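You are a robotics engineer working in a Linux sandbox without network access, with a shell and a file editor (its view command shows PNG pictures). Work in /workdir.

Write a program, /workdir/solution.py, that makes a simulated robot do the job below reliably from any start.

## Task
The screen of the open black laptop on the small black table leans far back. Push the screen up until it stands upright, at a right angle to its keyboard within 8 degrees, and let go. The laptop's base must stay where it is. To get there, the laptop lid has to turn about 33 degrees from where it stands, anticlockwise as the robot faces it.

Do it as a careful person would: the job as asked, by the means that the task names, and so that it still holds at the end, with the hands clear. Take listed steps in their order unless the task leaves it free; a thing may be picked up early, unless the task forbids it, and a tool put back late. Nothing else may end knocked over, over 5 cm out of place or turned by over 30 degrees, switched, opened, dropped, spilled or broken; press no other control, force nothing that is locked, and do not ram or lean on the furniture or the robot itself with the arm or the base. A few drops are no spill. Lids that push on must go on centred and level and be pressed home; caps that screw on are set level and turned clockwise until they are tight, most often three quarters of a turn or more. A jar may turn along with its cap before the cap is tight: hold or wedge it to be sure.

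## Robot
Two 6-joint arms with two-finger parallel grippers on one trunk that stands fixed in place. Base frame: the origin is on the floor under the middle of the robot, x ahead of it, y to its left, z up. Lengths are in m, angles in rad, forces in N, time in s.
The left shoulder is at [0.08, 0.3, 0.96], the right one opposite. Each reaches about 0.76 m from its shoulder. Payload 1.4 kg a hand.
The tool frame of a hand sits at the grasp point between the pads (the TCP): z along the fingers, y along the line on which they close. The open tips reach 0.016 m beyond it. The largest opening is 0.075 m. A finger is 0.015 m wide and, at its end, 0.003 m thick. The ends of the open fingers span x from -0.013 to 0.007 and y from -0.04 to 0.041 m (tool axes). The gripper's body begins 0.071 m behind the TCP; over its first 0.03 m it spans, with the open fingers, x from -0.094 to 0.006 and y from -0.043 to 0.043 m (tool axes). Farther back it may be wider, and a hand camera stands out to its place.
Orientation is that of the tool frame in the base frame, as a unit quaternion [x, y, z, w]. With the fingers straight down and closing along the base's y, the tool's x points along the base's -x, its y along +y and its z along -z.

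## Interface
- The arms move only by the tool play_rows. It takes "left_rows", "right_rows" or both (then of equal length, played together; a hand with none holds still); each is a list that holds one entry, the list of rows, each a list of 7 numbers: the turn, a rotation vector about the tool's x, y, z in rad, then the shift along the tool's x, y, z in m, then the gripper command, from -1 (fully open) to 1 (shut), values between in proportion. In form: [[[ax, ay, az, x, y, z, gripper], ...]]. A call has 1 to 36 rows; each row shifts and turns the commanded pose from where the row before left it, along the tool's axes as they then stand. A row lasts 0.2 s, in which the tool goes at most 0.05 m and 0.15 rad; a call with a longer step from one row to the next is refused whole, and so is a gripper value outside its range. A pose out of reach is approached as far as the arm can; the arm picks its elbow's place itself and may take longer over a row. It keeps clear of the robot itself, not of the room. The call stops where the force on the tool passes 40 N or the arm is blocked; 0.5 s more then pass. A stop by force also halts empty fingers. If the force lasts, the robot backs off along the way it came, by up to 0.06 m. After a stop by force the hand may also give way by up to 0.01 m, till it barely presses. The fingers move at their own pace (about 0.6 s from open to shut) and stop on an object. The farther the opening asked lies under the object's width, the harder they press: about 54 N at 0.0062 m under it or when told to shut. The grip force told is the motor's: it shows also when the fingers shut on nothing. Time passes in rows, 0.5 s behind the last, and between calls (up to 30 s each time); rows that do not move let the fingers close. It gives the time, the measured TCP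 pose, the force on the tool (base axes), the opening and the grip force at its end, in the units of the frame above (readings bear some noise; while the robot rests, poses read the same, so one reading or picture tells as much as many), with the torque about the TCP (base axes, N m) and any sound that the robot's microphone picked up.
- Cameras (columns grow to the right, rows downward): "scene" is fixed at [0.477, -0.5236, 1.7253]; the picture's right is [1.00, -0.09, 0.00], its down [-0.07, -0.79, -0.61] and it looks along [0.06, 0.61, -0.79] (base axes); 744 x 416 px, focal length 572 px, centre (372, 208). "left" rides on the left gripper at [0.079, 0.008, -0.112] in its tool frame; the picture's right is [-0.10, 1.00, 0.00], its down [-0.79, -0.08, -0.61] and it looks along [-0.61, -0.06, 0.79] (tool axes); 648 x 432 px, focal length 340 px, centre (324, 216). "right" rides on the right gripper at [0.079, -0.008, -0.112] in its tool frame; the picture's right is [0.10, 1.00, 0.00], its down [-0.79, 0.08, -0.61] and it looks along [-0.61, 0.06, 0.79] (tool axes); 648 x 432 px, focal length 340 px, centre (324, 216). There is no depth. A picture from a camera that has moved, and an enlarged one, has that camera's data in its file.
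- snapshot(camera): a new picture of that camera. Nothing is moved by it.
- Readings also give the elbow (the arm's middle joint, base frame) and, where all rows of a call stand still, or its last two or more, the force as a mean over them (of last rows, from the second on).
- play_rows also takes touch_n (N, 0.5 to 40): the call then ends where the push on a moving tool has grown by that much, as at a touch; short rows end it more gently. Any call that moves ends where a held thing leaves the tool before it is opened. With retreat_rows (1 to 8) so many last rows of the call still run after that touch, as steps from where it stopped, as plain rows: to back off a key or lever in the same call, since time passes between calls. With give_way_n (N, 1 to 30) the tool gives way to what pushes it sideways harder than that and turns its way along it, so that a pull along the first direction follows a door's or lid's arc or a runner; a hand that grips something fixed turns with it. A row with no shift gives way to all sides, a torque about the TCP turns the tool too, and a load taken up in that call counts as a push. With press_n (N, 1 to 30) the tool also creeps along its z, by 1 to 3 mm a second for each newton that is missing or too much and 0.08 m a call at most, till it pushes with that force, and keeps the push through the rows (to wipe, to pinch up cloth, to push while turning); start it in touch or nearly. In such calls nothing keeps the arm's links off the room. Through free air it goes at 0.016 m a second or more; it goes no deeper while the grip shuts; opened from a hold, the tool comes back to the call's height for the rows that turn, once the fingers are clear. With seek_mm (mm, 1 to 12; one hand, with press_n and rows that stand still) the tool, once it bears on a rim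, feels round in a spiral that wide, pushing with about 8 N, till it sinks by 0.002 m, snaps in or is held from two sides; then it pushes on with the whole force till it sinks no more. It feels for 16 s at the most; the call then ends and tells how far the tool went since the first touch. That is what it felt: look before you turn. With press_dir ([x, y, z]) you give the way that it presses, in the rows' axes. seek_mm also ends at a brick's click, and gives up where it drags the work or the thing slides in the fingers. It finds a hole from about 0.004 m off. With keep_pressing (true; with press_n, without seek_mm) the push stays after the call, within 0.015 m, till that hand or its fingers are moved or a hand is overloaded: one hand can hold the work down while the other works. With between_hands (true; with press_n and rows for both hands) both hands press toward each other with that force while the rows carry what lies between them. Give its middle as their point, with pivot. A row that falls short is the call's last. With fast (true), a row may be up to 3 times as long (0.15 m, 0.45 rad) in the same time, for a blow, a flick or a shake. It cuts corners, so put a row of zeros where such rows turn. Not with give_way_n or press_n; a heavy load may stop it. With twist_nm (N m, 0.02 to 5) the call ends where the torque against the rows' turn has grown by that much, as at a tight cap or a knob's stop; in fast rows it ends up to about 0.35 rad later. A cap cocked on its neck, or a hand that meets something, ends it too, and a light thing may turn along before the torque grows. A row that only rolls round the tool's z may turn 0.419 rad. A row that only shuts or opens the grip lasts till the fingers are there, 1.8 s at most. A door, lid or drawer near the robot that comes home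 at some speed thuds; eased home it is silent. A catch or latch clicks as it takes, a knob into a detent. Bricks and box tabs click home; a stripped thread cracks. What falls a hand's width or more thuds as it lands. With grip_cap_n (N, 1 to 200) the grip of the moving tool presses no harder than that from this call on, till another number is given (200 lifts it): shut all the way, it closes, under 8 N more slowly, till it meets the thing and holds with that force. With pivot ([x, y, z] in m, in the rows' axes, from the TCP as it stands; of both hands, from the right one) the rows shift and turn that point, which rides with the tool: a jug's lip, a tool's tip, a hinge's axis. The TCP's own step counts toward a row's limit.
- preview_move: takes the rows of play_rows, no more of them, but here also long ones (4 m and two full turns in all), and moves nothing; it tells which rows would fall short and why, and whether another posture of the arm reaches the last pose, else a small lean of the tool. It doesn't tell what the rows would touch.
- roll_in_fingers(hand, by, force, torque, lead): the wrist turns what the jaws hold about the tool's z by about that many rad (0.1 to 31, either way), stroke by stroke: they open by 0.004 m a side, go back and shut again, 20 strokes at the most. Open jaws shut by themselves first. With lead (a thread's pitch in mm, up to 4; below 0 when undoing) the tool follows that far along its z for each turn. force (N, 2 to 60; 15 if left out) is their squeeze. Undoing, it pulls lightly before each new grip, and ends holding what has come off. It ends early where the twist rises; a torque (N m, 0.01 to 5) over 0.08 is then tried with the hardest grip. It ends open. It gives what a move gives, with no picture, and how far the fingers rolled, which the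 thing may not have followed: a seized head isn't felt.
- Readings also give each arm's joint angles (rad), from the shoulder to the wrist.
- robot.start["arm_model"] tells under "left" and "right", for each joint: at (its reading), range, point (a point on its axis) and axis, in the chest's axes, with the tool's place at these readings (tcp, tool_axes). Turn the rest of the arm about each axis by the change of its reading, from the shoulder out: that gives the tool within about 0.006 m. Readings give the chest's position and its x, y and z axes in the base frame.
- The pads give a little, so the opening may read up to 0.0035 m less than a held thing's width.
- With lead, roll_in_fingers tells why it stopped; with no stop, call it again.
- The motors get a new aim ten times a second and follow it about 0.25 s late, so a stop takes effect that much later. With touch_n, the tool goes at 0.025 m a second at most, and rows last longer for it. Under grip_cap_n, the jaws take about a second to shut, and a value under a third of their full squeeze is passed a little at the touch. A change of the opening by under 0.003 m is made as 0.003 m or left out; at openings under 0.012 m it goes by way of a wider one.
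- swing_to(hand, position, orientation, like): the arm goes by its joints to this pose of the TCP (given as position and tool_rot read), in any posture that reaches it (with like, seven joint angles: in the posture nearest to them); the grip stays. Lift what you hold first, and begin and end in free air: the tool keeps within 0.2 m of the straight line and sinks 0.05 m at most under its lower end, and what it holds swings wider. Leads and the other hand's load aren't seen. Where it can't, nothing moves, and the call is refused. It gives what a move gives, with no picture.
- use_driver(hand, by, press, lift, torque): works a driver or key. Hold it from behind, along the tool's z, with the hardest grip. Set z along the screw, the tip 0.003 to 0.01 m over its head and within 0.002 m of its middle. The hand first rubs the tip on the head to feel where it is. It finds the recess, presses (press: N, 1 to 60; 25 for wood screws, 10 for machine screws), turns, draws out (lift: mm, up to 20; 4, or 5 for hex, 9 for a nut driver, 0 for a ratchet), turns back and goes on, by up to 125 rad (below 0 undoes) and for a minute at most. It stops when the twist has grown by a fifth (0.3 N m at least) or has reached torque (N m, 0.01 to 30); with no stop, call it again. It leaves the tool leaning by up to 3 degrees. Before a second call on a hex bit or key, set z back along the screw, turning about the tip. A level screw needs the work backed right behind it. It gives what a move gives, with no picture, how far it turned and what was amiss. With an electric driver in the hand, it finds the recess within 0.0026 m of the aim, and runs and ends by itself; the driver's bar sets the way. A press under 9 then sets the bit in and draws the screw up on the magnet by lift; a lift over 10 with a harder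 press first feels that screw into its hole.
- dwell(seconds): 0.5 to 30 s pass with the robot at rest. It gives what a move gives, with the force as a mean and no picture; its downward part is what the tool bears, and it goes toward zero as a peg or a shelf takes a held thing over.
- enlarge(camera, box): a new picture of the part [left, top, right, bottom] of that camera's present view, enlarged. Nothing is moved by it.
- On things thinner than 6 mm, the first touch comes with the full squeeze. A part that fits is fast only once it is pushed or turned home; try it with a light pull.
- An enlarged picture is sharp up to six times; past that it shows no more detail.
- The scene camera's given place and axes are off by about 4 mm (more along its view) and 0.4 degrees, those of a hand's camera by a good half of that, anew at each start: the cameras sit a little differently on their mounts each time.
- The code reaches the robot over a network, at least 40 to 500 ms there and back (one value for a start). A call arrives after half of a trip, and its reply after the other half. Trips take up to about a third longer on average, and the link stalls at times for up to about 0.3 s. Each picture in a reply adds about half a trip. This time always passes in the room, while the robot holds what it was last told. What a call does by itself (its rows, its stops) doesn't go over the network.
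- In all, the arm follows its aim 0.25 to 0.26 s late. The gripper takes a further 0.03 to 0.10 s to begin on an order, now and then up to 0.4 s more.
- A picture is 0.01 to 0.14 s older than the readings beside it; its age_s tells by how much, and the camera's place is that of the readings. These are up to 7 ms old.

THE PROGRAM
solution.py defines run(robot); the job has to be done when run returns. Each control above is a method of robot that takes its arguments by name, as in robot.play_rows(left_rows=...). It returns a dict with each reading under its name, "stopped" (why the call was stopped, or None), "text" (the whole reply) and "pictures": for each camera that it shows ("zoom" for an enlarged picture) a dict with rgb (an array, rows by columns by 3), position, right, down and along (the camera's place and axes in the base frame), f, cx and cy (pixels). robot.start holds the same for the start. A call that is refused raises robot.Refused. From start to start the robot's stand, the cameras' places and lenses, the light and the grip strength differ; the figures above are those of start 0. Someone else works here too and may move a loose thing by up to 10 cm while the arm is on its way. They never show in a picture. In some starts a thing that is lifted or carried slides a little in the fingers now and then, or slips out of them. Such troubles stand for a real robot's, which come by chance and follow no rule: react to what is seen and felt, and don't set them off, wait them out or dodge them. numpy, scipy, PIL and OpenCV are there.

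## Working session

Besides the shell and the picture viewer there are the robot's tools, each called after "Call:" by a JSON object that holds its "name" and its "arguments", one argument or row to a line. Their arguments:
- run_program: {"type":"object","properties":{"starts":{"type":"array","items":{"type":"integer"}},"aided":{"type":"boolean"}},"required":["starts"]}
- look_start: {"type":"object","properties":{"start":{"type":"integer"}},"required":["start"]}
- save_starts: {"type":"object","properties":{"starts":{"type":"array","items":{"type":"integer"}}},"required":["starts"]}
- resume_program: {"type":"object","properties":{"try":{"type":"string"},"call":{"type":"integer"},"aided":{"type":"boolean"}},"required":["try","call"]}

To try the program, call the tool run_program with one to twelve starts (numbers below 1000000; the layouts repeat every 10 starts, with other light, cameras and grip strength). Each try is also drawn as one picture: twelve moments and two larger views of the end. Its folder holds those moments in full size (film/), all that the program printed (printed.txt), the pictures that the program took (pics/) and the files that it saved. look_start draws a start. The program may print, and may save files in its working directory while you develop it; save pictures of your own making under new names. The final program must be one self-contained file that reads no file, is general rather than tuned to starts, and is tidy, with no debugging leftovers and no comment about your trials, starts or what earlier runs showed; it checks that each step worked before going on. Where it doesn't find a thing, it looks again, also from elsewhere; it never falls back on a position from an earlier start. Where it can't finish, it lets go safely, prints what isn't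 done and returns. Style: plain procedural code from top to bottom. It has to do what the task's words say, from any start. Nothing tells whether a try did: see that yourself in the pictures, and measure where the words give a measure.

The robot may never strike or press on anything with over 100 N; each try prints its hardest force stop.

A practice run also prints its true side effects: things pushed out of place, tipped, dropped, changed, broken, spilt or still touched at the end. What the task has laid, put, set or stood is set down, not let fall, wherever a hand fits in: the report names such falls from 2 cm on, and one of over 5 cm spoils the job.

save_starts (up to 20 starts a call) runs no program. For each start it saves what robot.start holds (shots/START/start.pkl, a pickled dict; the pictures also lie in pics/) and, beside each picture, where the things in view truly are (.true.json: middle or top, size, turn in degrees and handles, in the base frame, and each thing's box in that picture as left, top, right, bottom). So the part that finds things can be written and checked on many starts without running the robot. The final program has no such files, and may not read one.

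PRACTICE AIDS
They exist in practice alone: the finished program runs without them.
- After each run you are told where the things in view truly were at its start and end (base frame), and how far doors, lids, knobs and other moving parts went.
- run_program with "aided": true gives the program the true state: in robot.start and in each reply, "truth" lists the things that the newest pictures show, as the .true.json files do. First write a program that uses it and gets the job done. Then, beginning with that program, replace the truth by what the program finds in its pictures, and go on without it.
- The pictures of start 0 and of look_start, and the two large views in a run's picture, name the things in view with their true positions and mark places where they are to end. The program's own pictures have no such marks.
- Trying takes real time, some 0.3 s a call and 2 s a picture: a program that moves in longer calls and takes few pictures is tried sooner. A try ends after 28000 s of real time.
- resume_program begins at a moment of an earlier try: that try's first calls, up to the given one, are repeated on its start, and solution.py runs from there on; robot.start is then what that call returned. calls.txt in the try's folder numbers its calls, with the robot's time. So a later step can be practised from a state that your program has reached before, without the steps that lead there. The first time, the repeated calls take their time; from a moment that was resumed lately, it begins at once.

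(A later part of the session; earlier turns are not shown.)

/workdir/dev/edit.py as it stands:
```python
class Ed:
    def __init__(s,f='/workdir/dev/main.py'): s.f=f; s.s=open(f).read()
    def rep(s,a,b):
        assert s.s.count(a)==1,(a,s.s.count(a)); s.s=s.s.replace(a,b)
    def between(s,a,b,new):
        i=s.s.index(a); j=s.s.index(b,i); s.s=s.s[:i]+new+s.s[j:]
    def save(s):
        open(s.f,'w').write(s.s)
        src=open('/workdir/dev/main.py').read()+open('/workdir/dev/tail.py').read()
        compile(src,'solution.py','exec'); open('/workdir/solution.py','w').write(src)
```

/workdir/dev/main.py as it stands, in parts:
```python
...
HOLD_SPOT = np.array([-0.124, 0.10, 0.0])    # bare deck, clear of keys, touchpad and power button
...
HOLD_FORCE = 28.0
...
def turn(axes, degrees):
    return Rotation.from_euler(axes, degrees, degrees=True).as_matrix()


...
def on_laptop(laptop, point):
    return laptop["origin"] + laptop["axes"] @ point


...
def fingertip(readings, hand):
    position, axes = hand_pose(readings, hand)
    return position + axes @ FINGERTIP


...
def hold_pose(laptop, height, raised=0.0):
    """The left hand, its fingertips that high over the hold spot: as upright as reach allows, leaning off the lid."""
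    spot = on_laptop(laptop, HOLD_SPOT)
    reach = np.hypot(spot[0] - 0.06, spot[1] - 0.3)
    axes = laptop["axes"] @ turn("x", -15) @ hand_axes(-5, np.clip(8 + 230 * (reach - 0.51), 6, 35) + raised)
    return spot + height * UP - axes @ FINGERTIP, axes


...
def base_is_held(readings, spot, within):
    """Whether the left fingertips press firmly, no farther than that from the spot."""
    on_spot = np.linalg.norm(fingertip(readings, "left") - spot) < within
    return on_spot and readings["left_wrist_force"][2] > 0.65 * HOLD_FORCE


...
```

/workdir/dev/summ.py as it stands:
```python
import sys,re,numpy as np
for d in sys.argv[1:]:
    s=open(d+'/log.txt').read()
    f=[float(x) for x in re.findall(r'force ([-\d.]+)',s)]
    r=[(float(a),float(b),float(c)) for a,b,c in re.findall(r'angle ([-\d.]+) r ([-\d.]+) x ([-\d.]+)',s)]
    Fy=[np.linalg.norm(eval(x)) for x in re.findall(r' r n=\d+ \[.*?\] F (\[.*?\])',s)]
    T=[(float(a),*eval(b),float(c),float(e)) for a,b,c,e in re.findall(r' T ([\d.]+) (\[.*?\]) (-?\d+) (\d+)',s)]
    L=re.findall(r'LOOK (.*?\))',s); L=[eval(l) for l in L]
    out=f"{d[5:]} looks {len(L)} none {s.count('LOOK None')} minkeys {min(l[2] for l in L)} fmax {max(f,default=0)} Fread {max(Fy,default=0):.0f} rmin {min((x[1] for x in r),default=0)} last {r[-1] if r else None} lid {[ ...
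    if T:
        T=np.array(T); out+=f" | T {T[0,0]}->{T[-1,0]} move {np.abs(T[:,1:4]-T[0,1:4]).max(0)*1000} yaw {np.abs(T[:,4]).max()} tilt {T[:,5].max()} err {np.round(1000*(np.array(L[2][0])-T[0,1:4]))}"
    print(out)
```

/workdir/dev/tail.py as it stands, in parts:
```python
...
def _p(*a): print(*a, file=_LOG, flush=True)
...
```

```bash
cd /workdir && python3 dev/summ.py runs/010_*; cat runs/010_start25/log.txt
```

```text
010_start20 looks 4 none 0 minkeys 44 fmax 12.6 Fread 15 rmin 0.18 last (88.1, 0.181, -0.093) lid [124.4, 123.4, 91.0] guard 0 stop 0 | T 123.7->90.5 move [0. 0. 0.] yaw 0.0 tilt 0.0 err [-3. -7.  2.]
010_start21 looks 4 none 0 minkeys 44 fmax 19.8 Fread 19 rmin 0.183 last (87.6, 0.186, -0.09) lid [124.9, 124.4, 91.3] guard 0 stop 0 | T 124.0->90.6 move [0. 0. 0.] yaw 0.0 tilt 0.0 err [-4. -7. -3.]
010_start22 looks 4 none 0 minkeys 44 fmax 18.6 Fread 19 rmin 0.167 last (87.8, 0.168, -0.099) lid [124.1, 89.9] guard 0 stop 0 | T 124.0->90.0 move [0. 0. 0.] yaw 0.0 tilt 0.0 err [ 8.  4. -1.]
010_start23 looks 4 none 0 minkeys 44 fmax 15.6 Fread 16 rmin 0.171 last (87.0, 0.173, -0.094) lid [123.8, 123.1, 90.3] guard 0 stop 0 | T 123.4->90.0 move [0. 0. 0.] yaw 0.0 tilt 0.0 err [ 6. -8. -4.]
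010_start24 looks 4 none 0 minkeys 44 fmax 12.2 Fread 14 rmin 0.174 last (87.6, 0.176, -0.094) lid [124.0, 123.3, 88.7] guard 0 stop 0 | T 123.7->88.5 move [0. 0. 0.] yaw 0.0 tilt 0.0 err [-1.  2. -4.]
010_start25 looks 4 none 0 minkeys 44 fmax 14.1 Fread 14 rmin 0.176 last (87.0, 0.182, -0.092) lid [123.3, 122.7, 92.9] guard 0 stop 0 | T 123.2->93.0 move [0. 0. 0.] yaw 0.0 tilt 0.0 err [ -0. -14.   9.]
010_start26 looks 4 none 0 minkeys 44 fmax 16.1 Fread 16 rmin 0.176 last (87.5, 0.179, -0.093) lid [123.7, 122.8, 91.6] guard 0 stop 0 | T 123.6->91.4 move [0. 0. 0.] yaw 0.0 tilt 0.0 err [  2. -11.   8.]
010_start27 looks 4 none 0 minkeys 44 fmax 10.1 Fread 11 rmin 0.177 last (87.2, 0.18, -0.09) lid [124.0, 90.4] guard 0 stop 0 | T 123.2->90.0 move [0. 0. 0.] yaw 0.0 tilt 0.0 err [ 6. -4.  4.]
010_start28 looks 4 none 0 minkeys 44 fmax 17.0 Fread 18 rmin 0.173 last (87.6, 0.176, -0.089) lid [124.3, 91.4] guard 0 stop 0 | T 123.9->91.2 move [0. 0. 0.] yaw 0.0 tilt 0.0 err [11.  0.  4.]
010_start29 looks 4 none 0 minkeys 44 fmax 14.6 Fread 17 rmin 0.198 last (87.4, 0.198, -0.078) lid [124.4, 123.8, 88.9] guard 0 stop 0 | T 124.0->88.8 move [0. 0. 0.] yaw 0.0 tilt 0.0 err [ 3. -1.  4.]
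010_start30 looks 4 none 0 minkeys 44 fmax 8.7 Fread 9 rmin 0.196 last (88.0, 0.197, -0.084) lid [123.3, 123.0, 122.2, 90.8] guard 0 stop 0 | T 123.0->90.6 move [0. 0. 0.] yaw 0.0 tilt 0.0 err [-1. -9.  3.]
010_start31 looks 4 none 0 minkeys 44 fmax 13.4 Fread 14 rmin 0.178 last (88.2, 0.181, -0.096) lid [123.6, 123.2, 91.3] guard 0 stop 0 | T 123.5->91.3 move [0. 0. 0.] yaw 0.0 tilt 0.0 err [-2. -9. -4.]
2.1 l n=7 [0.3317, 0.2214, 1.0563] F [-1.4, 0.3, -4.0] LF -4.0    T 123.2 [0.58, -0.004, 0.763] 0 0
LOOK ([0.5861, -0.011, 0.7731], 0.1, 44, 123.3)  T 123.2 [0.58, -0.004, 0.763] 0 0
6.2 l n=9 [0.4556, 0.0925, 0.9056] F [-8.9, 3.7, -1.4] LF -1.4    T 123.2 [0.58, -0.004, 0.763] 0 0
LOOK ([0.5819, -0.0163, 0.7718], 0.3, 44, 122.7)  T 123.2 [0.58, -0.004, 0.763] 0 0
9.0 l n=3 [0.4557, 0.0835, 0.8298] F [0.0, 0.4, 1.7] LF 1.7    T 123.2 [0.58, -0.004, 0.763] 0 0
LOOK ([0.5799, -0.0181, 0.772], 0.3, 44, None)  T 123.2 [0.58, -0.004, 0.763] 0 0
12.5 l n=6 [0.4512, 0.0832, 0.7955] F [-8.5, 2.1, 0.8] LF 0.8    T 123.2 [0.58, -0.004, 0.763] 0 0
17.0 l n=18 [0.453, 0.0818, 0.7736] F [-6.2, 6.2, 24.0] LF 24.0    T 123.2 [0.58, -0.004, 0.763] 0 0
21.5 l n=18 [0.4531, 0.0818, 0.7722] F [-7.3, 8.1, 29.1] LF 29.1    T 123.3 [0.58, -0.004, 0.763] 0 0
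25.1 r n=13 [0.4598, -0.2324, 0.9416] F [-0.1, 0.1, 3.8] LF 29.1    T 123.3 [0.58, -0.004, 0.763] 0 0
27.0 r n=4 [0.4896, -0.1666, 0.9375] F [1.5, -0.6, 0.3] LF 29.0    T 123.3 [0.58, -0.004, 0.763] 0 0
     angle 127.9 r 0.213 x -0.083 Ltip [-0.125, 0.096, -0.014]
        force 0.0
28.9 r n=5 [0.4904, -0.1416, 0.933] F [-3.4, -0.5, 2.7] LF 28.7    T 123.3 [0.58, -0.004, 0.763] 0 0
     angle 122.9 r 0.194 x -0.082 Ltip [-0.125, 0.096, -0.014]
        force 0.0
30.4 r n=3 [0.4915, -0.1335, 0.9269] F [-0.2, -3.0, -3.4] LF 28.9    T 123.3 [0.58, -0.004, 0.763] 0 0
     angle 122.0 r 0.184 x -0.08 Ltip [-0.125, 0.096, -0.014]
        force 3.0
31.9 r n=3 [0.4891, -0.1301, 0.9246] F [0.7, -5.4, -1.0] LF 28.8    T 123.3 [0.58, -0.004, 0.763] 0 0
     angle 121.5 r 0.18 x -0.083 Ltip [-0.125, 0.096, -0.014]
        force 6.4
33.4 r n=3 [0.4886, -0.1282, 0.9243] F [-0.6, -7.3, -5.2] LF 28.2    T 123.2 [0.58, -0.004, 0.763] 0 0
     angle 121.0 r 0.179 x -0.083 Ltip [-0.125, 0.096, -0.014]
        force 9.8
34.9 r n=3 [0.4851, -0.1213, 0.9251] F [-0.7, -8.8, -9.9] LF 28.9    T 121.6 [0.58, -0.004, 0.763] 0 0
     angle 118.9 r 0.176 x -0.087 Ltip [-0.125, 0.096, -0.014]
        force 12.0
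36.5 r n=3 [0.4799, -0.1071, 0.9328] F [-3.3, -10.3, -6.3] LF 28.1    T 116.9 [0.58, -0.004, 0.763] 0 0
     angle 113.5 r 0.176 x -0.093 Ltip [-0.125, 0.096, -0.014]
        force 11.7
38.0 r n=3 [0.48, -0.091, 0.9407] F [-0.3, -9.9, -6.2] LF 28.0    T 111.8 [0.58, -0.004, 0.763] 0 0
     angle 107.7 r 0.177 x -0.092 Ltip [-0.125, 0.096, -0.014]
        force 11.0
39.6 r n=3 [0.4801, -0.0736, 0.947] F [0.2, -9.4, -4.8] LF 29.5    T 106.4 [0.58, -0.004, 0.763] 0 0
     angle 101.8 r 0.178 x -0.092 Ltip [-0.125, 0.096, -0.014]
        force 10.2
41.1 r n=3 [0.4799, -0.0549, 0.9518] F [-2.9, -10.8, -1.5] LF 27.9    T 100.9 [0.58, -0.004, 0.763] 0 0
     angle 95.6 r 0.18 x -0.092 Ltip [-0.125, 0.096, -0.014]
        force 9.1
42.8 r n=4 [0.4793, -0.0361, 0.9549] F [-4.7, -11.3, 0.8] LF 27.7    T 95.4 [0.58, -0.004, 0.763] 0 0
     angle 89.6 r 0.181 x -0.093 Ltip [-0.125, 0.096, -0.014]
        force 8.2
44.1 r n=2 [0.4796, -0.0279, 0.9556] F [-7.5, -11.8, 1.6] LF 29.7    T 93.0 [0.58, -0.004, 0.763] 0 0
     angle 87.0 r 0.182 x -0.092 Ltip [-0.125, 0.096, -0.014]
        force 14.1
46.0 r n=5 [0.484, -0.0586, 0.9556] F [0.0, 0.7, -0.2] LF 29.5    T 93.0 [0.58, -0.004, 0.763] 0 0
48.0 r n=5 [0.4581, -0.1235, 0.9702] F [5.8, 0.9, -1.7] LF 29.1    T 93.0 [0.58, -0.004, 0.763] 0 0
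51.1 l n=11 [0.4422, 0.0786, 0.8218] F [-4.4, 2.0, -2.7] LF -2.7    T 93.0 [0.58, -0.004, 0.763] 0 0
52.6 l n=3 [0.4513, 0.0839, 0.8799] F [8.1, -3.4, 0.0] LF 0.0    T 93.0 [0.58, -0.004, 0.763] 0 0
55.3 l n=9 [0.3253, 0.199, 1.0798] F [-0.5, -0.7, -3.4] LF -3.4    T 93.0 [0.58, -0.004, 0.763] 0 0
LOOK ([0.587, -0.0095, 0.7757], 0.5, 44, 92.9)  T 93.0 [0.58, -0.004, 0.763] 0 0
```

```bash
cd /workdir && cat > /tmp/e.py <<'EOF'
import sys; sys.path.insert(0,'/workdir/dev')
from edit import Ed
e=Ed()
e.between('def base_is_held','def press_base','''def base_is_held(readings, spot, within):
    """Whether the left fingertips press firmly on the deck, no farther than that beside the spot."""
    miss = fingertip(readings, "left") - spot
    return np.linalg.norm(miss[:2]) < within and abs(miss[2]) < 2 * within and readings["left_wrist_force"][2] > 0.65 * HOLD_FORCE


''')
e.rep('on_laptop(laptop, HOLD_SPOT), 0.025)','on_laptop(laptop, HOLD_SPOT), 0.018)')
e.rep('hold_pose(laptop, 0.012)','hold_pose(laptop, 0.015)')
e.save()
EOF
python3 /tmp/e.py && cat > dev/inject.py <<'EOF'

_survey, _raise, _N = survey, raise_lid, {"s": 0, "r": 0}
def survey(robot, readings, laptop, expected):
    l = _survey(robot, readings, laptop, expected)
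    _N["s"] += 1
    if _N["s"] == 1 and l:
        rng = np.random.default_rng(int(abs(l["origin"][0]) * 1e9) % 100000)
        a = rng.uniform(0, 2 * np.pi); yaw = rng.uniform(-12, 12)
        d = 0.1 * np.array([np.cos(a), np.sin(a), 0])
        l = dict(l, origin=l["origin"] + d, axes=turn("z", yaw) @ l["axes"], yaw=l["yaw"] + yaw)
        print("INJECT", np.round(d, 3), round(yaw)); _p("INJECT", np.round(d, 3), round(yaw))
    return l
def raise_lid(robot, readings, laptop, start, goal):
    _N["r"] += 1
    if _N["r"] == 1:
        extra = np.random.default_rng(int(abs(laptop["origin"][0]) * 1e9) % 100000).uniform(5, 14)
        print("SHORT", round(extra)); goal += extra
    return _raise(robot, readings, laptop, start, goal)
EOF
cat dev/main.py dev/tail.py dev/inject.py > solution.py
```

```text
(no output)
```

Call:
{"name": "run_program", "arguments": {
  "starts": [32,33,34,35,36,37,38,39,40,41,3,14],
  "aided": true
}}

```text
start 32: the program ran to its end; ended at 79 s after 49 calls; force stops 0; side effects: none; picture: runs/011_start32/film.png
truly, at the start (base frame, m): laptop lid middle [0.58, -0.066, 0.853], turned to 123.6 degrees (shut 0.0, open 125.0); laptop middle [0.58, 0.106, 0.753], turned -180.0 degrees
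truly, at the end (base frame, m): laptop lid middle [0.58, -0.007, 0.872], turned to 90.3 degrees (shut 0.0, open 125.0); laptop power button middle [0.414, 0.028, 0.754], slid to -0.0 (shut 0.0, open 0.002); laptop middle [0.58, 0.106, 0.753], turned -180.0 degrees
truly, parts that move: laptop lid turns from 0 (shut) to 125 (open) degrees: 123.6 at the start, 90.3 to 123.7 on the way, 90.3 at the end; laptop power button slides from 0 (shut) to 2 (open) mm: -0 at the start, -0 to -0 on the way, -0 at the end
INJECT [-0.015  0.099  0.   ] 1
SHORT 11
Done: the screen stands at 91 degrees to the keyboard.

start 33: the program ran to its end; ended at 111 s after 54 calls; force stops 0; side effects: none; picture: runs/011_start33/film.png
truly, at the start (base frame, m): laptop lid middle [0.63, -0.117, 0.853], turned to 124.0 degrees (shut 0.0, open 125.0); laptop power button middle [0.464, -0.022, 0.754], slid to -0.0 (shut 0.0, open 0.002); laptop middle [0.63, 0.055, 0.753], turned 180.0 degrees
truly, at the end (base frame, m): laptop lid middle [0.63, -0.057, 0.872], turned to 90.4 degrees (shut 0.0, open 125.0); laptop middle [0.63, 0.055, 0.753], turned -180.0 degrees
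truly, parts that move: laptop lid turns from 0 (shut) to 125 (open) degrees: 124 at the start, 90.4 to 124.1 on the way, 90.4 at the end; laptop power button slides from 0 (shut) to 2 (open) mm: -0 at the start, -0 to -0 on the way, -0 at the end
INJECT [0.07  0.071 0.   ] 9
SHORT 10
Done: the screen stands at 91 degrees to the keyboard.

start 34: the program ran to its end; ended at 84 s after 52 calls; force stops 0; side effects: none; picture: runs/011_start34/film.png
truly, at the start (base frame, m): laptop lid middle [0.53, -0.067, 0.853], turned to 123.7 degrees (shut 0.0, open 125.0); laptop middle [0.53, 0.105, 0.753], turned -180.0 degrees
truly, at the end (base frame, m): laptop lid middle [0.53, -0.004, 0.873], turned to 88.9 degrees (shut 0.0, open 125.0); laptop power button middle [0.364, 0.028, 0.754], slid to -0.0 (shut 0.0, open 0.002); laptop middle [0.53, 0.105, 0.753], turned -180.0 degrees
truly, parts that move: laptop lid turns from 0 (shut) to 125 (open) degrees: 123.7 at the start, 88.9 to 123.8 on the way, 88.9 at the end; laptop power button slides from 0 (shut) to 2 (open) mm: -0 at the start, -0 to -0 on the way, -0 at the end
INJECT [-0.071  0.071  0.   ] -1
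SHORT 9
Done: the screen stands at 89 degrees to the keyboard.

start 35: the program ran to its end; ended at 87 s after 54 calls; force stops 0; side effects: none; picture: runs/011_start35/film.png
truly, at the start (base frame, m): laptop lid middle [0.58, -0.067, 0.853], turned to 124.0 degrees (shut 0.0, open 125.0); laptop middle [0.58, 0.105, 0.753], turned 180.0 degrees; laptop power button middle [0.414, 0.028, 0.754], slid to -0.0 (shut 0.0, open 0.002)
truly, at the end (base frame, m): laptop lid middle [0.58, -0.008, 0.872], turned to 91.2 degrees (shut 0.0, open 125.0); laptop power button middle [0.414, 0.028, 0.754], slid to -0.0 (shut 0.0, open 0.002); laptop middle [0.58, 0.105, 0.753], turned -180.0 degrees
truly, parts that move: laptop lid turns from 0 (shut) to 125 (open) degrees: 124 at the start, 91.1 to 124.1 on the way, 91.2 at the end; laptop power button slides from 0 (shut) to 2 (open) mm: -0 at the start, -0 to -0 on the way, -0 at the end
INJECT [-0.071 -0.071  0.   ] -11
SHORT 6
Done: the screen stands at 91 degrees to the keyboard.

start 36: the program ran to its end; ended at 85 s after 52 calls; force stops 0; side effects: none; picture: runs/011_start36/film.png
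truly, at the start (base frame, m): laptop lid middle [0.63, -0.116, 0.853], turned to 123.6 degrees (shut 0.0, open 125.0); laptop power button middle [0.464, -0.022, 0.754], slid to -0.0 (shut 0.0, open 0.002); laptop middle [0.63, 0.056, 0.753], turned -180.0 degrees
truly, at the end (base frame, m): laptop lid middle [0.63, -0.06, 0.872], turned to 91.9 degrees (shut 0.0, open 125.0); laptop power button middle [0.464, -0.022, 0.754], slid to -0.0 (shut 0.0, open 0.002); laptop middle [0.63, 0.056, 0.753], turned -180.0 degrees
truly, parts that move: laptop lid turns from 0 (shut) to 125 (open) degrees: 123.6 at the start, 91.9 to 123.7 on the way, 91.9 at the end; laptop power button slides from 0 (shut) to 2 (open) mm: -0 at the start, -0 to -0 on the way, -0 at the end
INJECT [-0.05  -0.087  0.   ] 4
SHORT 14
Done: the screen stands at 92 degrees to the keyboard.

start 37: the program ran to its end; ended at 75 s after 50 calls; force stops 0; side effects: none; picture: runs/011_start37/film.png
truly, at the start (base frame, m): laptop lid middle [0.53, -0.065, 0.854], turned to 122.7 degrees (shut 0.0, open 125.0); laptop middle [0.53, 0.105, 0.753], turned 180.0 degrees
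truly, at the end (base frame, m): laptop lid middle [0.53, -0.006, 0.873], turned to 89.7 degrees (shut 0.0, open 125.0); laptop power button middle [0.364, 0.027, 0.754], slid to -0.0 (shut 0.0, open 0.002); laptop middle [0.53, 0.105, 0.753], turned -180.0 degrees
truly, parts that move: laptop lid turns from 0 (shut) to 125 (open) degrees: 122.7 at the start, 89.7 to 122.8 on the way, 89.7 at the end; laptop power button slides from 0 (shut) to 2 (open) mm: -0 at the start, -0 to -0 on the way, -0 at the end
INJECT [0.029 0.096 0.   ] 9
SHORT 8
Done: the screen stands at 90 degrees to the keyboard.

start 38: the program ran to its end; ended at 99 s after 52 calls; force stops 0; side effects: none; picture: runs/011_start38/film.png
truly, at the start (base frame, m): laptop lid middle [0.58, -0.067, 0.853], turned to 123.8 degrees (shut 0.0, open 125.0); laptop middle [0.58, 0.105, 0.753], turned 180.0 degrees; laptop power button middle [0.414, 0.028, 0.754], slid to -0.0 (shut 0.0, open 0.002)
truly, at the end (base frame, m): laptop lid middle [0.58, -0.01, 0.872], turned to 92.0 degrees (shut 0.0, open 125.0); laptop power button middle [0.414, 0.028, 0.754], slid to -0.0 (shut 0.0, open 0.002); laptop middle [0.58, 0.105, 0.753], turned -180.0 degrees
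truly, parts that move: laptop lid turns from 0 (shut) to 125 (open) degrees: 123.8 at the start, 92 to 123.9 on the way, 92 at the end; laptop power button slides from 0 (shut) to 2 (open) mm: -0 at the start, -0 to -0 on the way, -0 at the end
INJECT [-0.04  -0.092  0.   ] -6
SHORT 13
Done: the screen stands at 92 degrees to the keyboard.

start 39: the program ran to its end; ended at 91 s after 51 calls; force stops 0; side effects: none; picture: runs/011_start39/film.png
truly, at the start (base frame, m): laptop lid middle [0.53, -0.067, 0.853], turned to 124.0 degrees (shut 0.0, open 125.0); laptop middle [0.53, 0.105, 0.753], turned 180.0 degrees
truly, at the end (base frame, m): laptop lid middle [0.53, -0.009, 0.872], turned to 91.7 degrees (shut 0.0, open 125.0); laptop power button middle [0.364, 0.028, 0.754], slid to -0.0 (shut 0.0, open 0.002); laptop middle [0.53, 0.105, 0.753], turned -180.0 degrees
truly, parts that move: laptop lid turns from 0 (shut) to 125 (open) degrees: 124 at the start, 91.7 to 124.1 on the way, 91.7 at the end; laptop power button slides from 0 (shut) to 2 (open) mm: -0 at the start, -0 to -0 on the way, -0 at the end
INJECT [-0.085 -0.053  0.   ] 6
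SHORT 10
Done: the screen stands at 92 degrees to the keyboard.

start 40: the program ran to its end; ended at 94 s after 55 calls; force stops 0; side effects: none; picture: runs/011_start40/film.png
truly, at the start (base frame, m): laptop lid middle [0.63, -0.117, 0.852], turned to 124.2 degrees (shut 0.0, open 125.0); laptop power button middle [0.464, -0.022, 0.754], slid to -0.0 (shut 0.0, open 0.002); laptop middle [0.63, 0.055, 0.753], turned 180.0 degrees
truly, at the end (base frame, m): laptop lid middle [0.63, -0.061, 0.872], turned to 92.4 degrees (shut 0.0, open 125.0); laptop power button middle [0.464, -0.022, 0.754], slid to -0.0 (shut 0.0, open 0.002); laptop middle [0.63, 0.055, 0.753], turned -180.0 degrees
truly, parts that move: laptop lid turns from 0 (shut) to 125 (open) degrees: 124.2 at the start, 92.4 to 124.2 on the way, 92.4 at the end; laptop power button slides from 0 (shut) to 2 (open) mm: -0 at the start, -0 to -0 on the way, -0 at the end
INJECT [ 0.098 -0.021  0.   ] -6
SHORT 9
Done: the screen stands at 92 degrees to the keyboard.

start 41: the program ran to its end; ended at 80 s after 51 calls; force stops 0; side effects: none; picture: runs/011_start41/film.png
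truly, at the start (base frame, m): laptop lid middle [0.53, -0.067, 0.853], turned to 123.8 degrees (shut 0.0, open 125.0); laptop middle [0.53, 0.106, 0.753], turned -180.0 degrees
truly, at the end (base frame, m): laptop lid middle [0.53, -0.005, 0.873], turned to 89.5 degrees (shut 0.0, open 125.0); laptop power button middle [0.364, 0.028, 0.754], slid to -0.0 (shut 0.0, open 0.002); laptop middle [0.53, 0.106, 0.753], turned -180.0 degrees
truly, parts that move: laptop lid turns from 0 (shut) to 125 (open) degrees: 123.8 at the start, 89.5 to 123.9 on the way, 89.5 at the end; laptop power button slides from 0 (shut) to 2 (open) mm: -0 at the start, -0 to -0 on the way, -0 at the end
INJECT [-0.098 -0.021  0.   ] -1
SHORT 12
Done: the screen stands at 90 degrees to the keyboard.

start 3: the program ran to its end; ended at 118 s after 55 calls; force stops 0; side effects: none; picture: runs/011_start3/film.png
truly, at the start (base frame, m): laptop lid middle [0.63, -0.118, 0.852], turned to 124.1 degrees (shut 0.0, open 125.0); laptop power button middle [0.464, -0.022, 0.754], slid to -0.0 (shut 0.0, open 0.002); laptop middle [0.63, 0.055, 0.753], turned 180.0 degrees
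truly, at the end (base frame, m): laptop lid middle [0.63, -0.055, 0.873], turned to 89.4 degrees (shut 0.0, open 125.0); laptop middle [0.63, 0.055, 0.753], turned -180.0 degrees
truly, parts that move: laptop lid turns from 0 (shut) to 125 (open) degrees: 124.1 at the start, 89.4 to 124.2 on the way, 89.4 at the end; laptop power button slides from 0 (shut) to 2 (open) mm: -0 at the start, -0 to -0 on the way, -0 at the end
INJECT [0.068 0.073 0.   ] -8
SHORT 11
Done: the screen stands at 90 degrees to the keyboard.

start 14: the program ran to its end; ended at 83 s after 53 calls; force stops 0; side effects: none; picture: runs/011_start14/film.png
truly, at the start (base frame, m): laptop lid middle [0.53, -0.067, 0.853], turned to 123.9 degrees (shut 0.0, open 125.0); laptop middle [0.53, 0.105, 0.753], turned 180.0 degrees
truly, at the end (base frame, m): laptop lid middle [0.53, -0.007, 0.872], turned to 90.1 degrees (shut 0.0, open 125.0); laptop power button middle [0.364, 0.028, 0.754], slid to -0.0 (shut 0.0, open 0.002); laptop middle [0.53, 0.105, 0.753], turned 180.0 degrees
truly, parts that move: laptop lid turns from 0 (shut) to 125 (open) degrees: 123.9 at the start, 90.1 to 123.9 on the way, 90.1 at the end; laptop power button slides from 0 (shut) to 2 (open) mm: -0 at the start, -0 to -0 on the way, -0 at the end
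INJECT [-0.011 -0.099  0.   ] 9
SHORT 11
Done: the screen stands at 90 degrees to the keyboard.
```

```bash
cd /workdir && python3 dev/summ.py runs/011_*; grep -v -e "angle" -e "force" runs/011_start40/log.txt | cut -c1-190; grep -c "None  T" runs/011_*/log.txt
```

```text
011_start14 looks 8 none 0 minkeys 32 fmax 20.3 Fread 20 rmin 0.175 last (87.8, 0.192, -0.079) lid [123.9, 123.8, 123.3, 122.3, 99.5, 99.4, 99.4, 90.1] guard 0 stop 0 | T 123.9->90.1 move [0. 1. 0.] yaw 0.0 tilt 0.0 err [-0.  1. -2.]
011_start3 looks 8 none 0 minkeys 32 fmax 18.8 Fread 20 rmin 0.166 last (85.7, 0.193, -0.081) lid [124.6, 124.6, 101.1, 100.6, 100.6, 89.7] guard 0 stop 0 | T 124.1->89.4 move [0. 0. 0.] yaw 0.0 tilt 0.0 err [ 5. -7. -4.]
011_start32 looks 8 none 0 minkeys 42 fmax 11.4 Fread 13 rmin 0.178 last (89.0, 0.194, -0.078) lid [124.1, 76.6, 123.6, 100.7, 100.3, 100.0, 90.7] guard 0 stop 0 | T 123.6->90.3 move [0. 0. 0.] yaw 0.0 tilt 0.0 err [ 2.  5. -0.]
011_start33 looks 8 none 0 minkeys 32 fmax 16.1 Fread 16 rmin 0.173 last (87.8, 0.192, -0.081) lid [124.8, 124.0, 100.1, 99.4, 99.0, 90.7] guard 0 stop 0 | T 124.0->90.4 move [0. 0. 0.] yaw 0.0 tilt 0.0 err [ 4. -4. -6.]
011_start34 looks 8 none 0 minkeys 44 fmax 17.1 Fread 18 rmin 0.17 last (86.8, 0.192, -0.08) lid [124.4, 123.7, 99.2, 99.0, 98.5, 89.3] guard 0 stop 0 | T 123.7->88.9 move [0. 0. 0.] yaw 0.0 tilt 0.0 err [ 0. -1. -3.]
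011_start35 looks 8 none 0 minkeys 34 fmax 13.8 Fread 15 rmin 0.176 last (85.6, 0.193, -0.077) lid [124.0, 124.6, 123.1, 97.0, 97.2, 91.2] guard 0 stop 0 | T 124.0->91.2 move [0. 0. 0.] yaw 0.0 tilt 0.0 err [ 3. -9. 11.]
011_start36 looks 8 none 0 minkeys 36 fmax 10.9 Fread 13 rmin 0.181 last (88.1, 0.193, -0.079) lid [123.7, 123.5, 123.2, 102.1, 101.8, 92.0] guard 0 stop 0 | T 123.6->91.9 move [0. 0. 0.] yaw 0.0 tilt 0.0 err [-2. -8. 10.]
011_start37 looks 8 none 0 minkeys 41 fmax 11.1 Fread 13 rmin 0.18 last (87.4, 0.195, -0.079) lid [123.5, 97.3, 96.9, 90.1] guard 0 stop 0 | T 122.7->89.7 move [0. 0. 0.] yaw 0.0 tilt 0.0 err [ 8. -2.  6.]
011_start38 looks 8 none 0 minkeys 35 fmax 13.7 Fread 14 rmin 0.177 last (88.4, 0.191, -0.077) lid [124.1, 124.1, 123.8, 102.9, 102.6, 102.5, 92.2] guard 0 stop 0 | T 123.8->92.0 move [0. 0. 0.] yaw 0.0 tilt 0.0 err [6. 2. 7.]
011_start39 looks 8 none 0 minkeys 41 fmax 14.2 Fread 14 rmin 0.178 last (90.3, 0.192, -0.076) lid [124.7, 123.4, 124.1, 97.8, 97.6, 92.0] guard 0 stop 0 | T 124.0->91.7 move [0. 0. 0.] yaw 0.0 tilt 0.0 err [9. 2. 0.]
011_start40 looks 8 none 0 minkeys 18 fmax 14.4 Fread 17 rmin 0.192 last (89.2, 0.194, -0.078) lid [123.8, 124.5, 98.5, 98.4, 92.4] guard 0 stop 0 | T 124.2->92.4 move [0. 0. 0.] yaw 0.0 tilt 0.0 err [ 2. -8.  1.]
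011_start41 looks 8 none 0 minkeys 44 fmax 18.8 Fread 17 rmin 0.181 last (85.3, 0.183, -0.084) lid [124.1, 123.7, 123.9, 104.2, 103.8, 89.6] guard 0 stop 0 | T 123.8->89.5 move [0. 0. 0.] yaw 0.0 tilt 0.0 err [ 2. -8. -4.]
2.0 l n=7 [0.3319, 0.2209, 1.0579] F [-2.7, 0.1, -5.2] LF -5.2    T 124.2 [0.63, -0.054, 0.763] 0 0
LOOK ([0.6291, -0.0676, 0.7655], -2.8, 44, 123.8)  T 124.2 [0.63, -0.054, 0.763] 0 0
INJECT [ 0.098 -0.021  0.   ] -6
6.4 l n=13 [0.6071, 0.0342, 0.8936] F [-9.8, 4.1, 0.2] LF 0.2    T 124.2 [0.63, -0.054, 0.763] 0 0
LOOK ([0.6331, -0.06, 0.766], -1.5, 18, 124.5)  T 124.2 [0.63, -0.054, 0.763] 0 0
8.8 l n=4 [0.5097, 0.0489, 0.8786] F [9.1, -3.2, -1.5] LF -1.5    T 124.2 [0.63, -0.054, 0.763] 0 0
LOOK ([0.6316, -0.0619, 0.7642], -2.6, 44, None)  T 124.2 [0.63, -0.054, 0.763] 0 0
11.1 l n=3 [0.508, 0.043, 0.8338] F [3.9, -0.5, 1.7] LF 1.7    T 124.2 [0.63, -0.054, 0.763] 0 0
12.0 l n=1 [0.5052, 0.0461, 0.8164] F [2.4, -0.3, 1.8] LF 1.8    T 124.2 [0.63, -0.054, 0.763] 0 0
LOOK ([0.6321, -0.0606, 0.7636], -2.5, 44, None)  T 124.2 [0.63, -0.054, 0.763] 0 0
14.8 l n=5 [0.509, 0.0496, 0.7905] F [-9.7, 3.3, 0.6] LF 0.6    T 124.2 [0.63, -0.054, 0.763] 0 0
19.1 l n=18 [0.5104, 0.0468, 0.7745] F [-9.5, 7.0, 22.0] LF 22.0    T 124.2 [0.63, -0.054, 0.763] 0 0
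23.3 l n=18 [0.5106, 0.0466, 0.7735] F [-11.8, 10.4, 28.6] LF 28.6    T 124.2 [0.63, -0.054, 0.763] 0 0
26.6 r n=13 [0.501, -0.2696, 0.9314] F [-1.6, 0.9, 4.1] LF 28.1    T 124.2 [0.63, -0.054, 0.763] 0 0
28.1 r n=4 [0.5348, -0.2059, 0.9292] F [-4.9, 0.1, 2.2] LF 29.1    T 124.2 [0.63, -0.054, 0.763] 0 0
29.8 r n=5 [0.5393, -0.1926, 0.9239] F [-6.9, -5.2, 3.4] LF 28.1    T 124.2 [0.63, -0.054, 0.763] 0 0
31.1 r n=3 [0.5417, -0.1913, 0.9236] F [-5.4, -9.9, -1.9] LF 28.9    T 124.2 [0.63, -0.054, 0.763] 0 0
32.4 r n=3 [0.5417, -0.1901, 0.9241] F [-3.2, -11.6, -3.3] LF 27.6    T 124.2 [0.63, -0.054, 0.763] 0 0
33.6 r n=3 [0.5415, -0.1887, 0.9252] F [0.3, -14.8, -5.0] LF 27.5    T 124.0 [0.63, -0.054, 0.763] 0 0
34.9 r n=3 [0.5419, -0.1795, 0.9317] F [1.2, -13.3, -7.4] LF 27.9    T 121.1 [0.63, -0.054, 0.763] 0 0
36.2 r n=3 [0.5418, -0.1652, 0.9401] F [1.7, -12.4, -5.1] LF 28.6    T 116.7 [0.63, -0.054, 0.763] 0 0
37.5 r n=3 [0.5418, -0.1489, 0.9477] F [-0.2, -13.2, -3.8] LF 28.5    T 112.0 [0.63, -0.054, 0.763] 0 0
38.8 r n=3 [0.5415, -0.1322, 0.9539] F [1.3, -13.0, -3.2] LF 29.0    T 107.5 [0.63, -0.054, 0.763] 0 0
40.0 r n=3 [0.5412, -0.1141, 0.9591] F [-2.8, -13.0, -2.6] LF 27.9    T 102.5 [0.63, -0.054, 0.763] 0 0
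41.2 r n=2 [0.5413, -0.0998, 0.9619] F [-2.5, -13.8, -3.2] LF 28.4    T 98.7 [0.63, -0.054, 0.763] 0 0
43.3 r n=7 [0.5264, -0.1437, 0.9193] F [1.1, 0.5, -2.7] LF 28.6    T 98.4 [0.63, -0.054, 0.763] 0 0
44.8 r n=4 [0.5025, -0.1944, 0.9558] F [4.4, -0.4, -0.8] LF 27.9    T 98.4 [0.63, -0.054, 0.763] 0 0
47.7 l n=11 [0.5006, 0.0428, 0.8049] F [1.1, 0.9, -2.3] LF -2.3    T 98.4 [0.63, -0.054, 0.763] 0 0
49.0 l n=3 [0.5067, 0.0478, 0.8693] F [6.2, -2.4, 0.0] LF 0.0    T 98.4 [0.63, -0.054, 0.763] 0 0
51.4 l n=9 [0.3891, 0.1659, 1.0732] F [-0.7, -1.5, -3.5] LF -3.5    T 98.4 [0.63, -0.054, 0.763] 0 0
LOOK ([0.6348, -0.0614, 0.7657], -2.4, 44, 98.5)  T 98.4 [0.63, -0.054, 0.763] 0 0
55.0 l n=9 [0.5137, 0.0578, 0.8996] F [-7.6, 3.8, -0.8] LF -0.8    T 98.4 [0.63, -0.054, 0.763] 0 0
55.8 l n=1 [0.5117, 0.0468, 0.8936] F [-1.4, 1.7, 1.4] LF 1.4    T 98.4 [0.63, -0.054, 0.763] 0 0
LOOK ([0.6325, -0.0614, 0.7634], -2.7, 44, 98.4)  T 98.4 [0.63, -0.054, 0.763] 0 0
58.1 l n=3 [0.508, 0.0451, 0.8171] F [-5.9, 3.6, 1.4] LF 1.4    T 98.4 [0.63, -0.054, 0.763] 0 0
LOOK ([0.6306, -0.0632, 0.7633], -2.7, 44, None)  T 98.4 [0.63, -0.054, 0.763] 0 0
60.8 l n=5 [0.5045, 0.0444, 0.7874] F [-8.4, 3.3, 0.6] LF 0.6    T 98.4 [0.63, -0.054, 0.763] 0 0
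61.9 l n=2 [0.5086, 0.0458, 0.7889] F [1.3, -2.3, 0.3] LF 0.3    T 98.4 [0.63, -0.054, 0.763] 0 0
66.2 l n=18 [0.5111, 0.0435, 0.7749] F [-8.1, 7.6, 19.9] LF 19.9    T 98.4 [0.63, -0.054, 0.763] 0 0
70.5 l n=18 [0.5114, 0.0434, 0.7734] F [-11.0, 8.7, 28.8] LF 28.8    T 98.4 [0.63, -0.054, 0.763] 0 0
71.4 r n=1 [0.5018, -0.1944, 0.9575] F [-0.3, -0.5, 1.6] LF 28.1    T 98.4 [0.63, -0.054, 0.763] 0 0
72.9 r n=4 [0.5371, -0.1328, 0.9634] F [-7.0, -1.2, 1.4] LF 28.6    T 98.5 [0.63, -0.054, 0.763] 0 0
74.4 r n=4 [0.5399, -0.1133, 0.954] F [-3.8, -0.8, 1.0] LF 28.0    T 98.5 [0.63, -0.054, 0.763] 0 0
75.7 r n=3 [0.5415, -0.1017, 0.9569] F [-5.1, -3.5, 0.5] LF 29.3    T 98.4 [0.63, -0.054, 0.763] 0 0
77.0 r n=3 [0.5443, -0.0995, 0.9554] F [-8.0, -8.4, 0.4] LF 27.4    T 98.4 [0.63, -0.054, 0.763] 0 0
78.5 r n=4 [0.5445, -0.098, 0.9551] F [-10.4, -13.2, 0.6] LF 29.5    T 98.3 [0.63, -0.054, 0.763] 0 0
80.0 r n=4 [0.5438, -0.0927, 0.9564] F [-3.2, -13.9, 0.8] LF 28.3    T 97.1 [0.63, -0.054, 0.763] 0 0
81.2 r n=3 [0.543, -0.0853, 0.9571] F [-3.4, -13.0, 1.7] LF 28.9    T 95.2 [0.63, -0.054, 0.763] 0 0
82.3 r n=2 [0.5429, -0.0788, 0.9582] F [2.1, -13.1, 1.4] LF 28.9    T 93.6 [0.63, -0.054, 0.763] 0 0
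83.2 r n=1 [0.543, -0.0747, 0.9584] F [-0.6, -12.1, 1.7] LF 28.3    T 92.4 [0.63, -0.054, 0.763] 0 0
85.3 r n=7 [0.5368, -0.1039, 0.9551] F [2.0, 0.9, -3.2] LF 28.2    T 92.4 [0.63, -0.054, 0.763] 0 0
87.0 r n=5 [0.504, -0.1703, 0.9609] F [5.5, 0.7, -2.1] LF 28.5    T 92.4 [0.63, -0.054, 0.763] 0 0
89.8 l n=11 [0.499, 0.0393, 0.8019] F [0.2, 0.2, -2.5] LF -2.5    T 92.4 [0.63, -0.054, 0.763] 0 0
91.1 l n=3 [0.5079, 0.0468, 0.8725] F [2.8, -1.5, -1.3] LF -1.3    T 92.4 [0.63, -0.054, 0.763] 0 0
93.6 l n=9 [0.3885, 0.1636, 1.0715] F [-2.0, -0.2, -3.4] LF -3.4    T 92.4 [0.63, -0.054, 0.763] 0 0
LOOK ([0.6346, -0.0607, 0.7649], -2.4, 44, 92.4)  T 92.4 [0.63, -0.054, 0.763] 0 0
runs/011_start14/log.txt:0
runs/011_start3/log.txt:0
runs/011_start32/log.txt:0
runs/011_start33/log.txt:0
runs/011_start34/log.txt:0
runs/011_start35/log.txt:0
runs/011_start36/log.txt:0
runs/011_start37/log.txt:0
runs/011_start38/log.txt:0
runs/011_start39/log.txt:0
runs/011_start40/log.txt:0
runs/011_start41/log.txt:0
```

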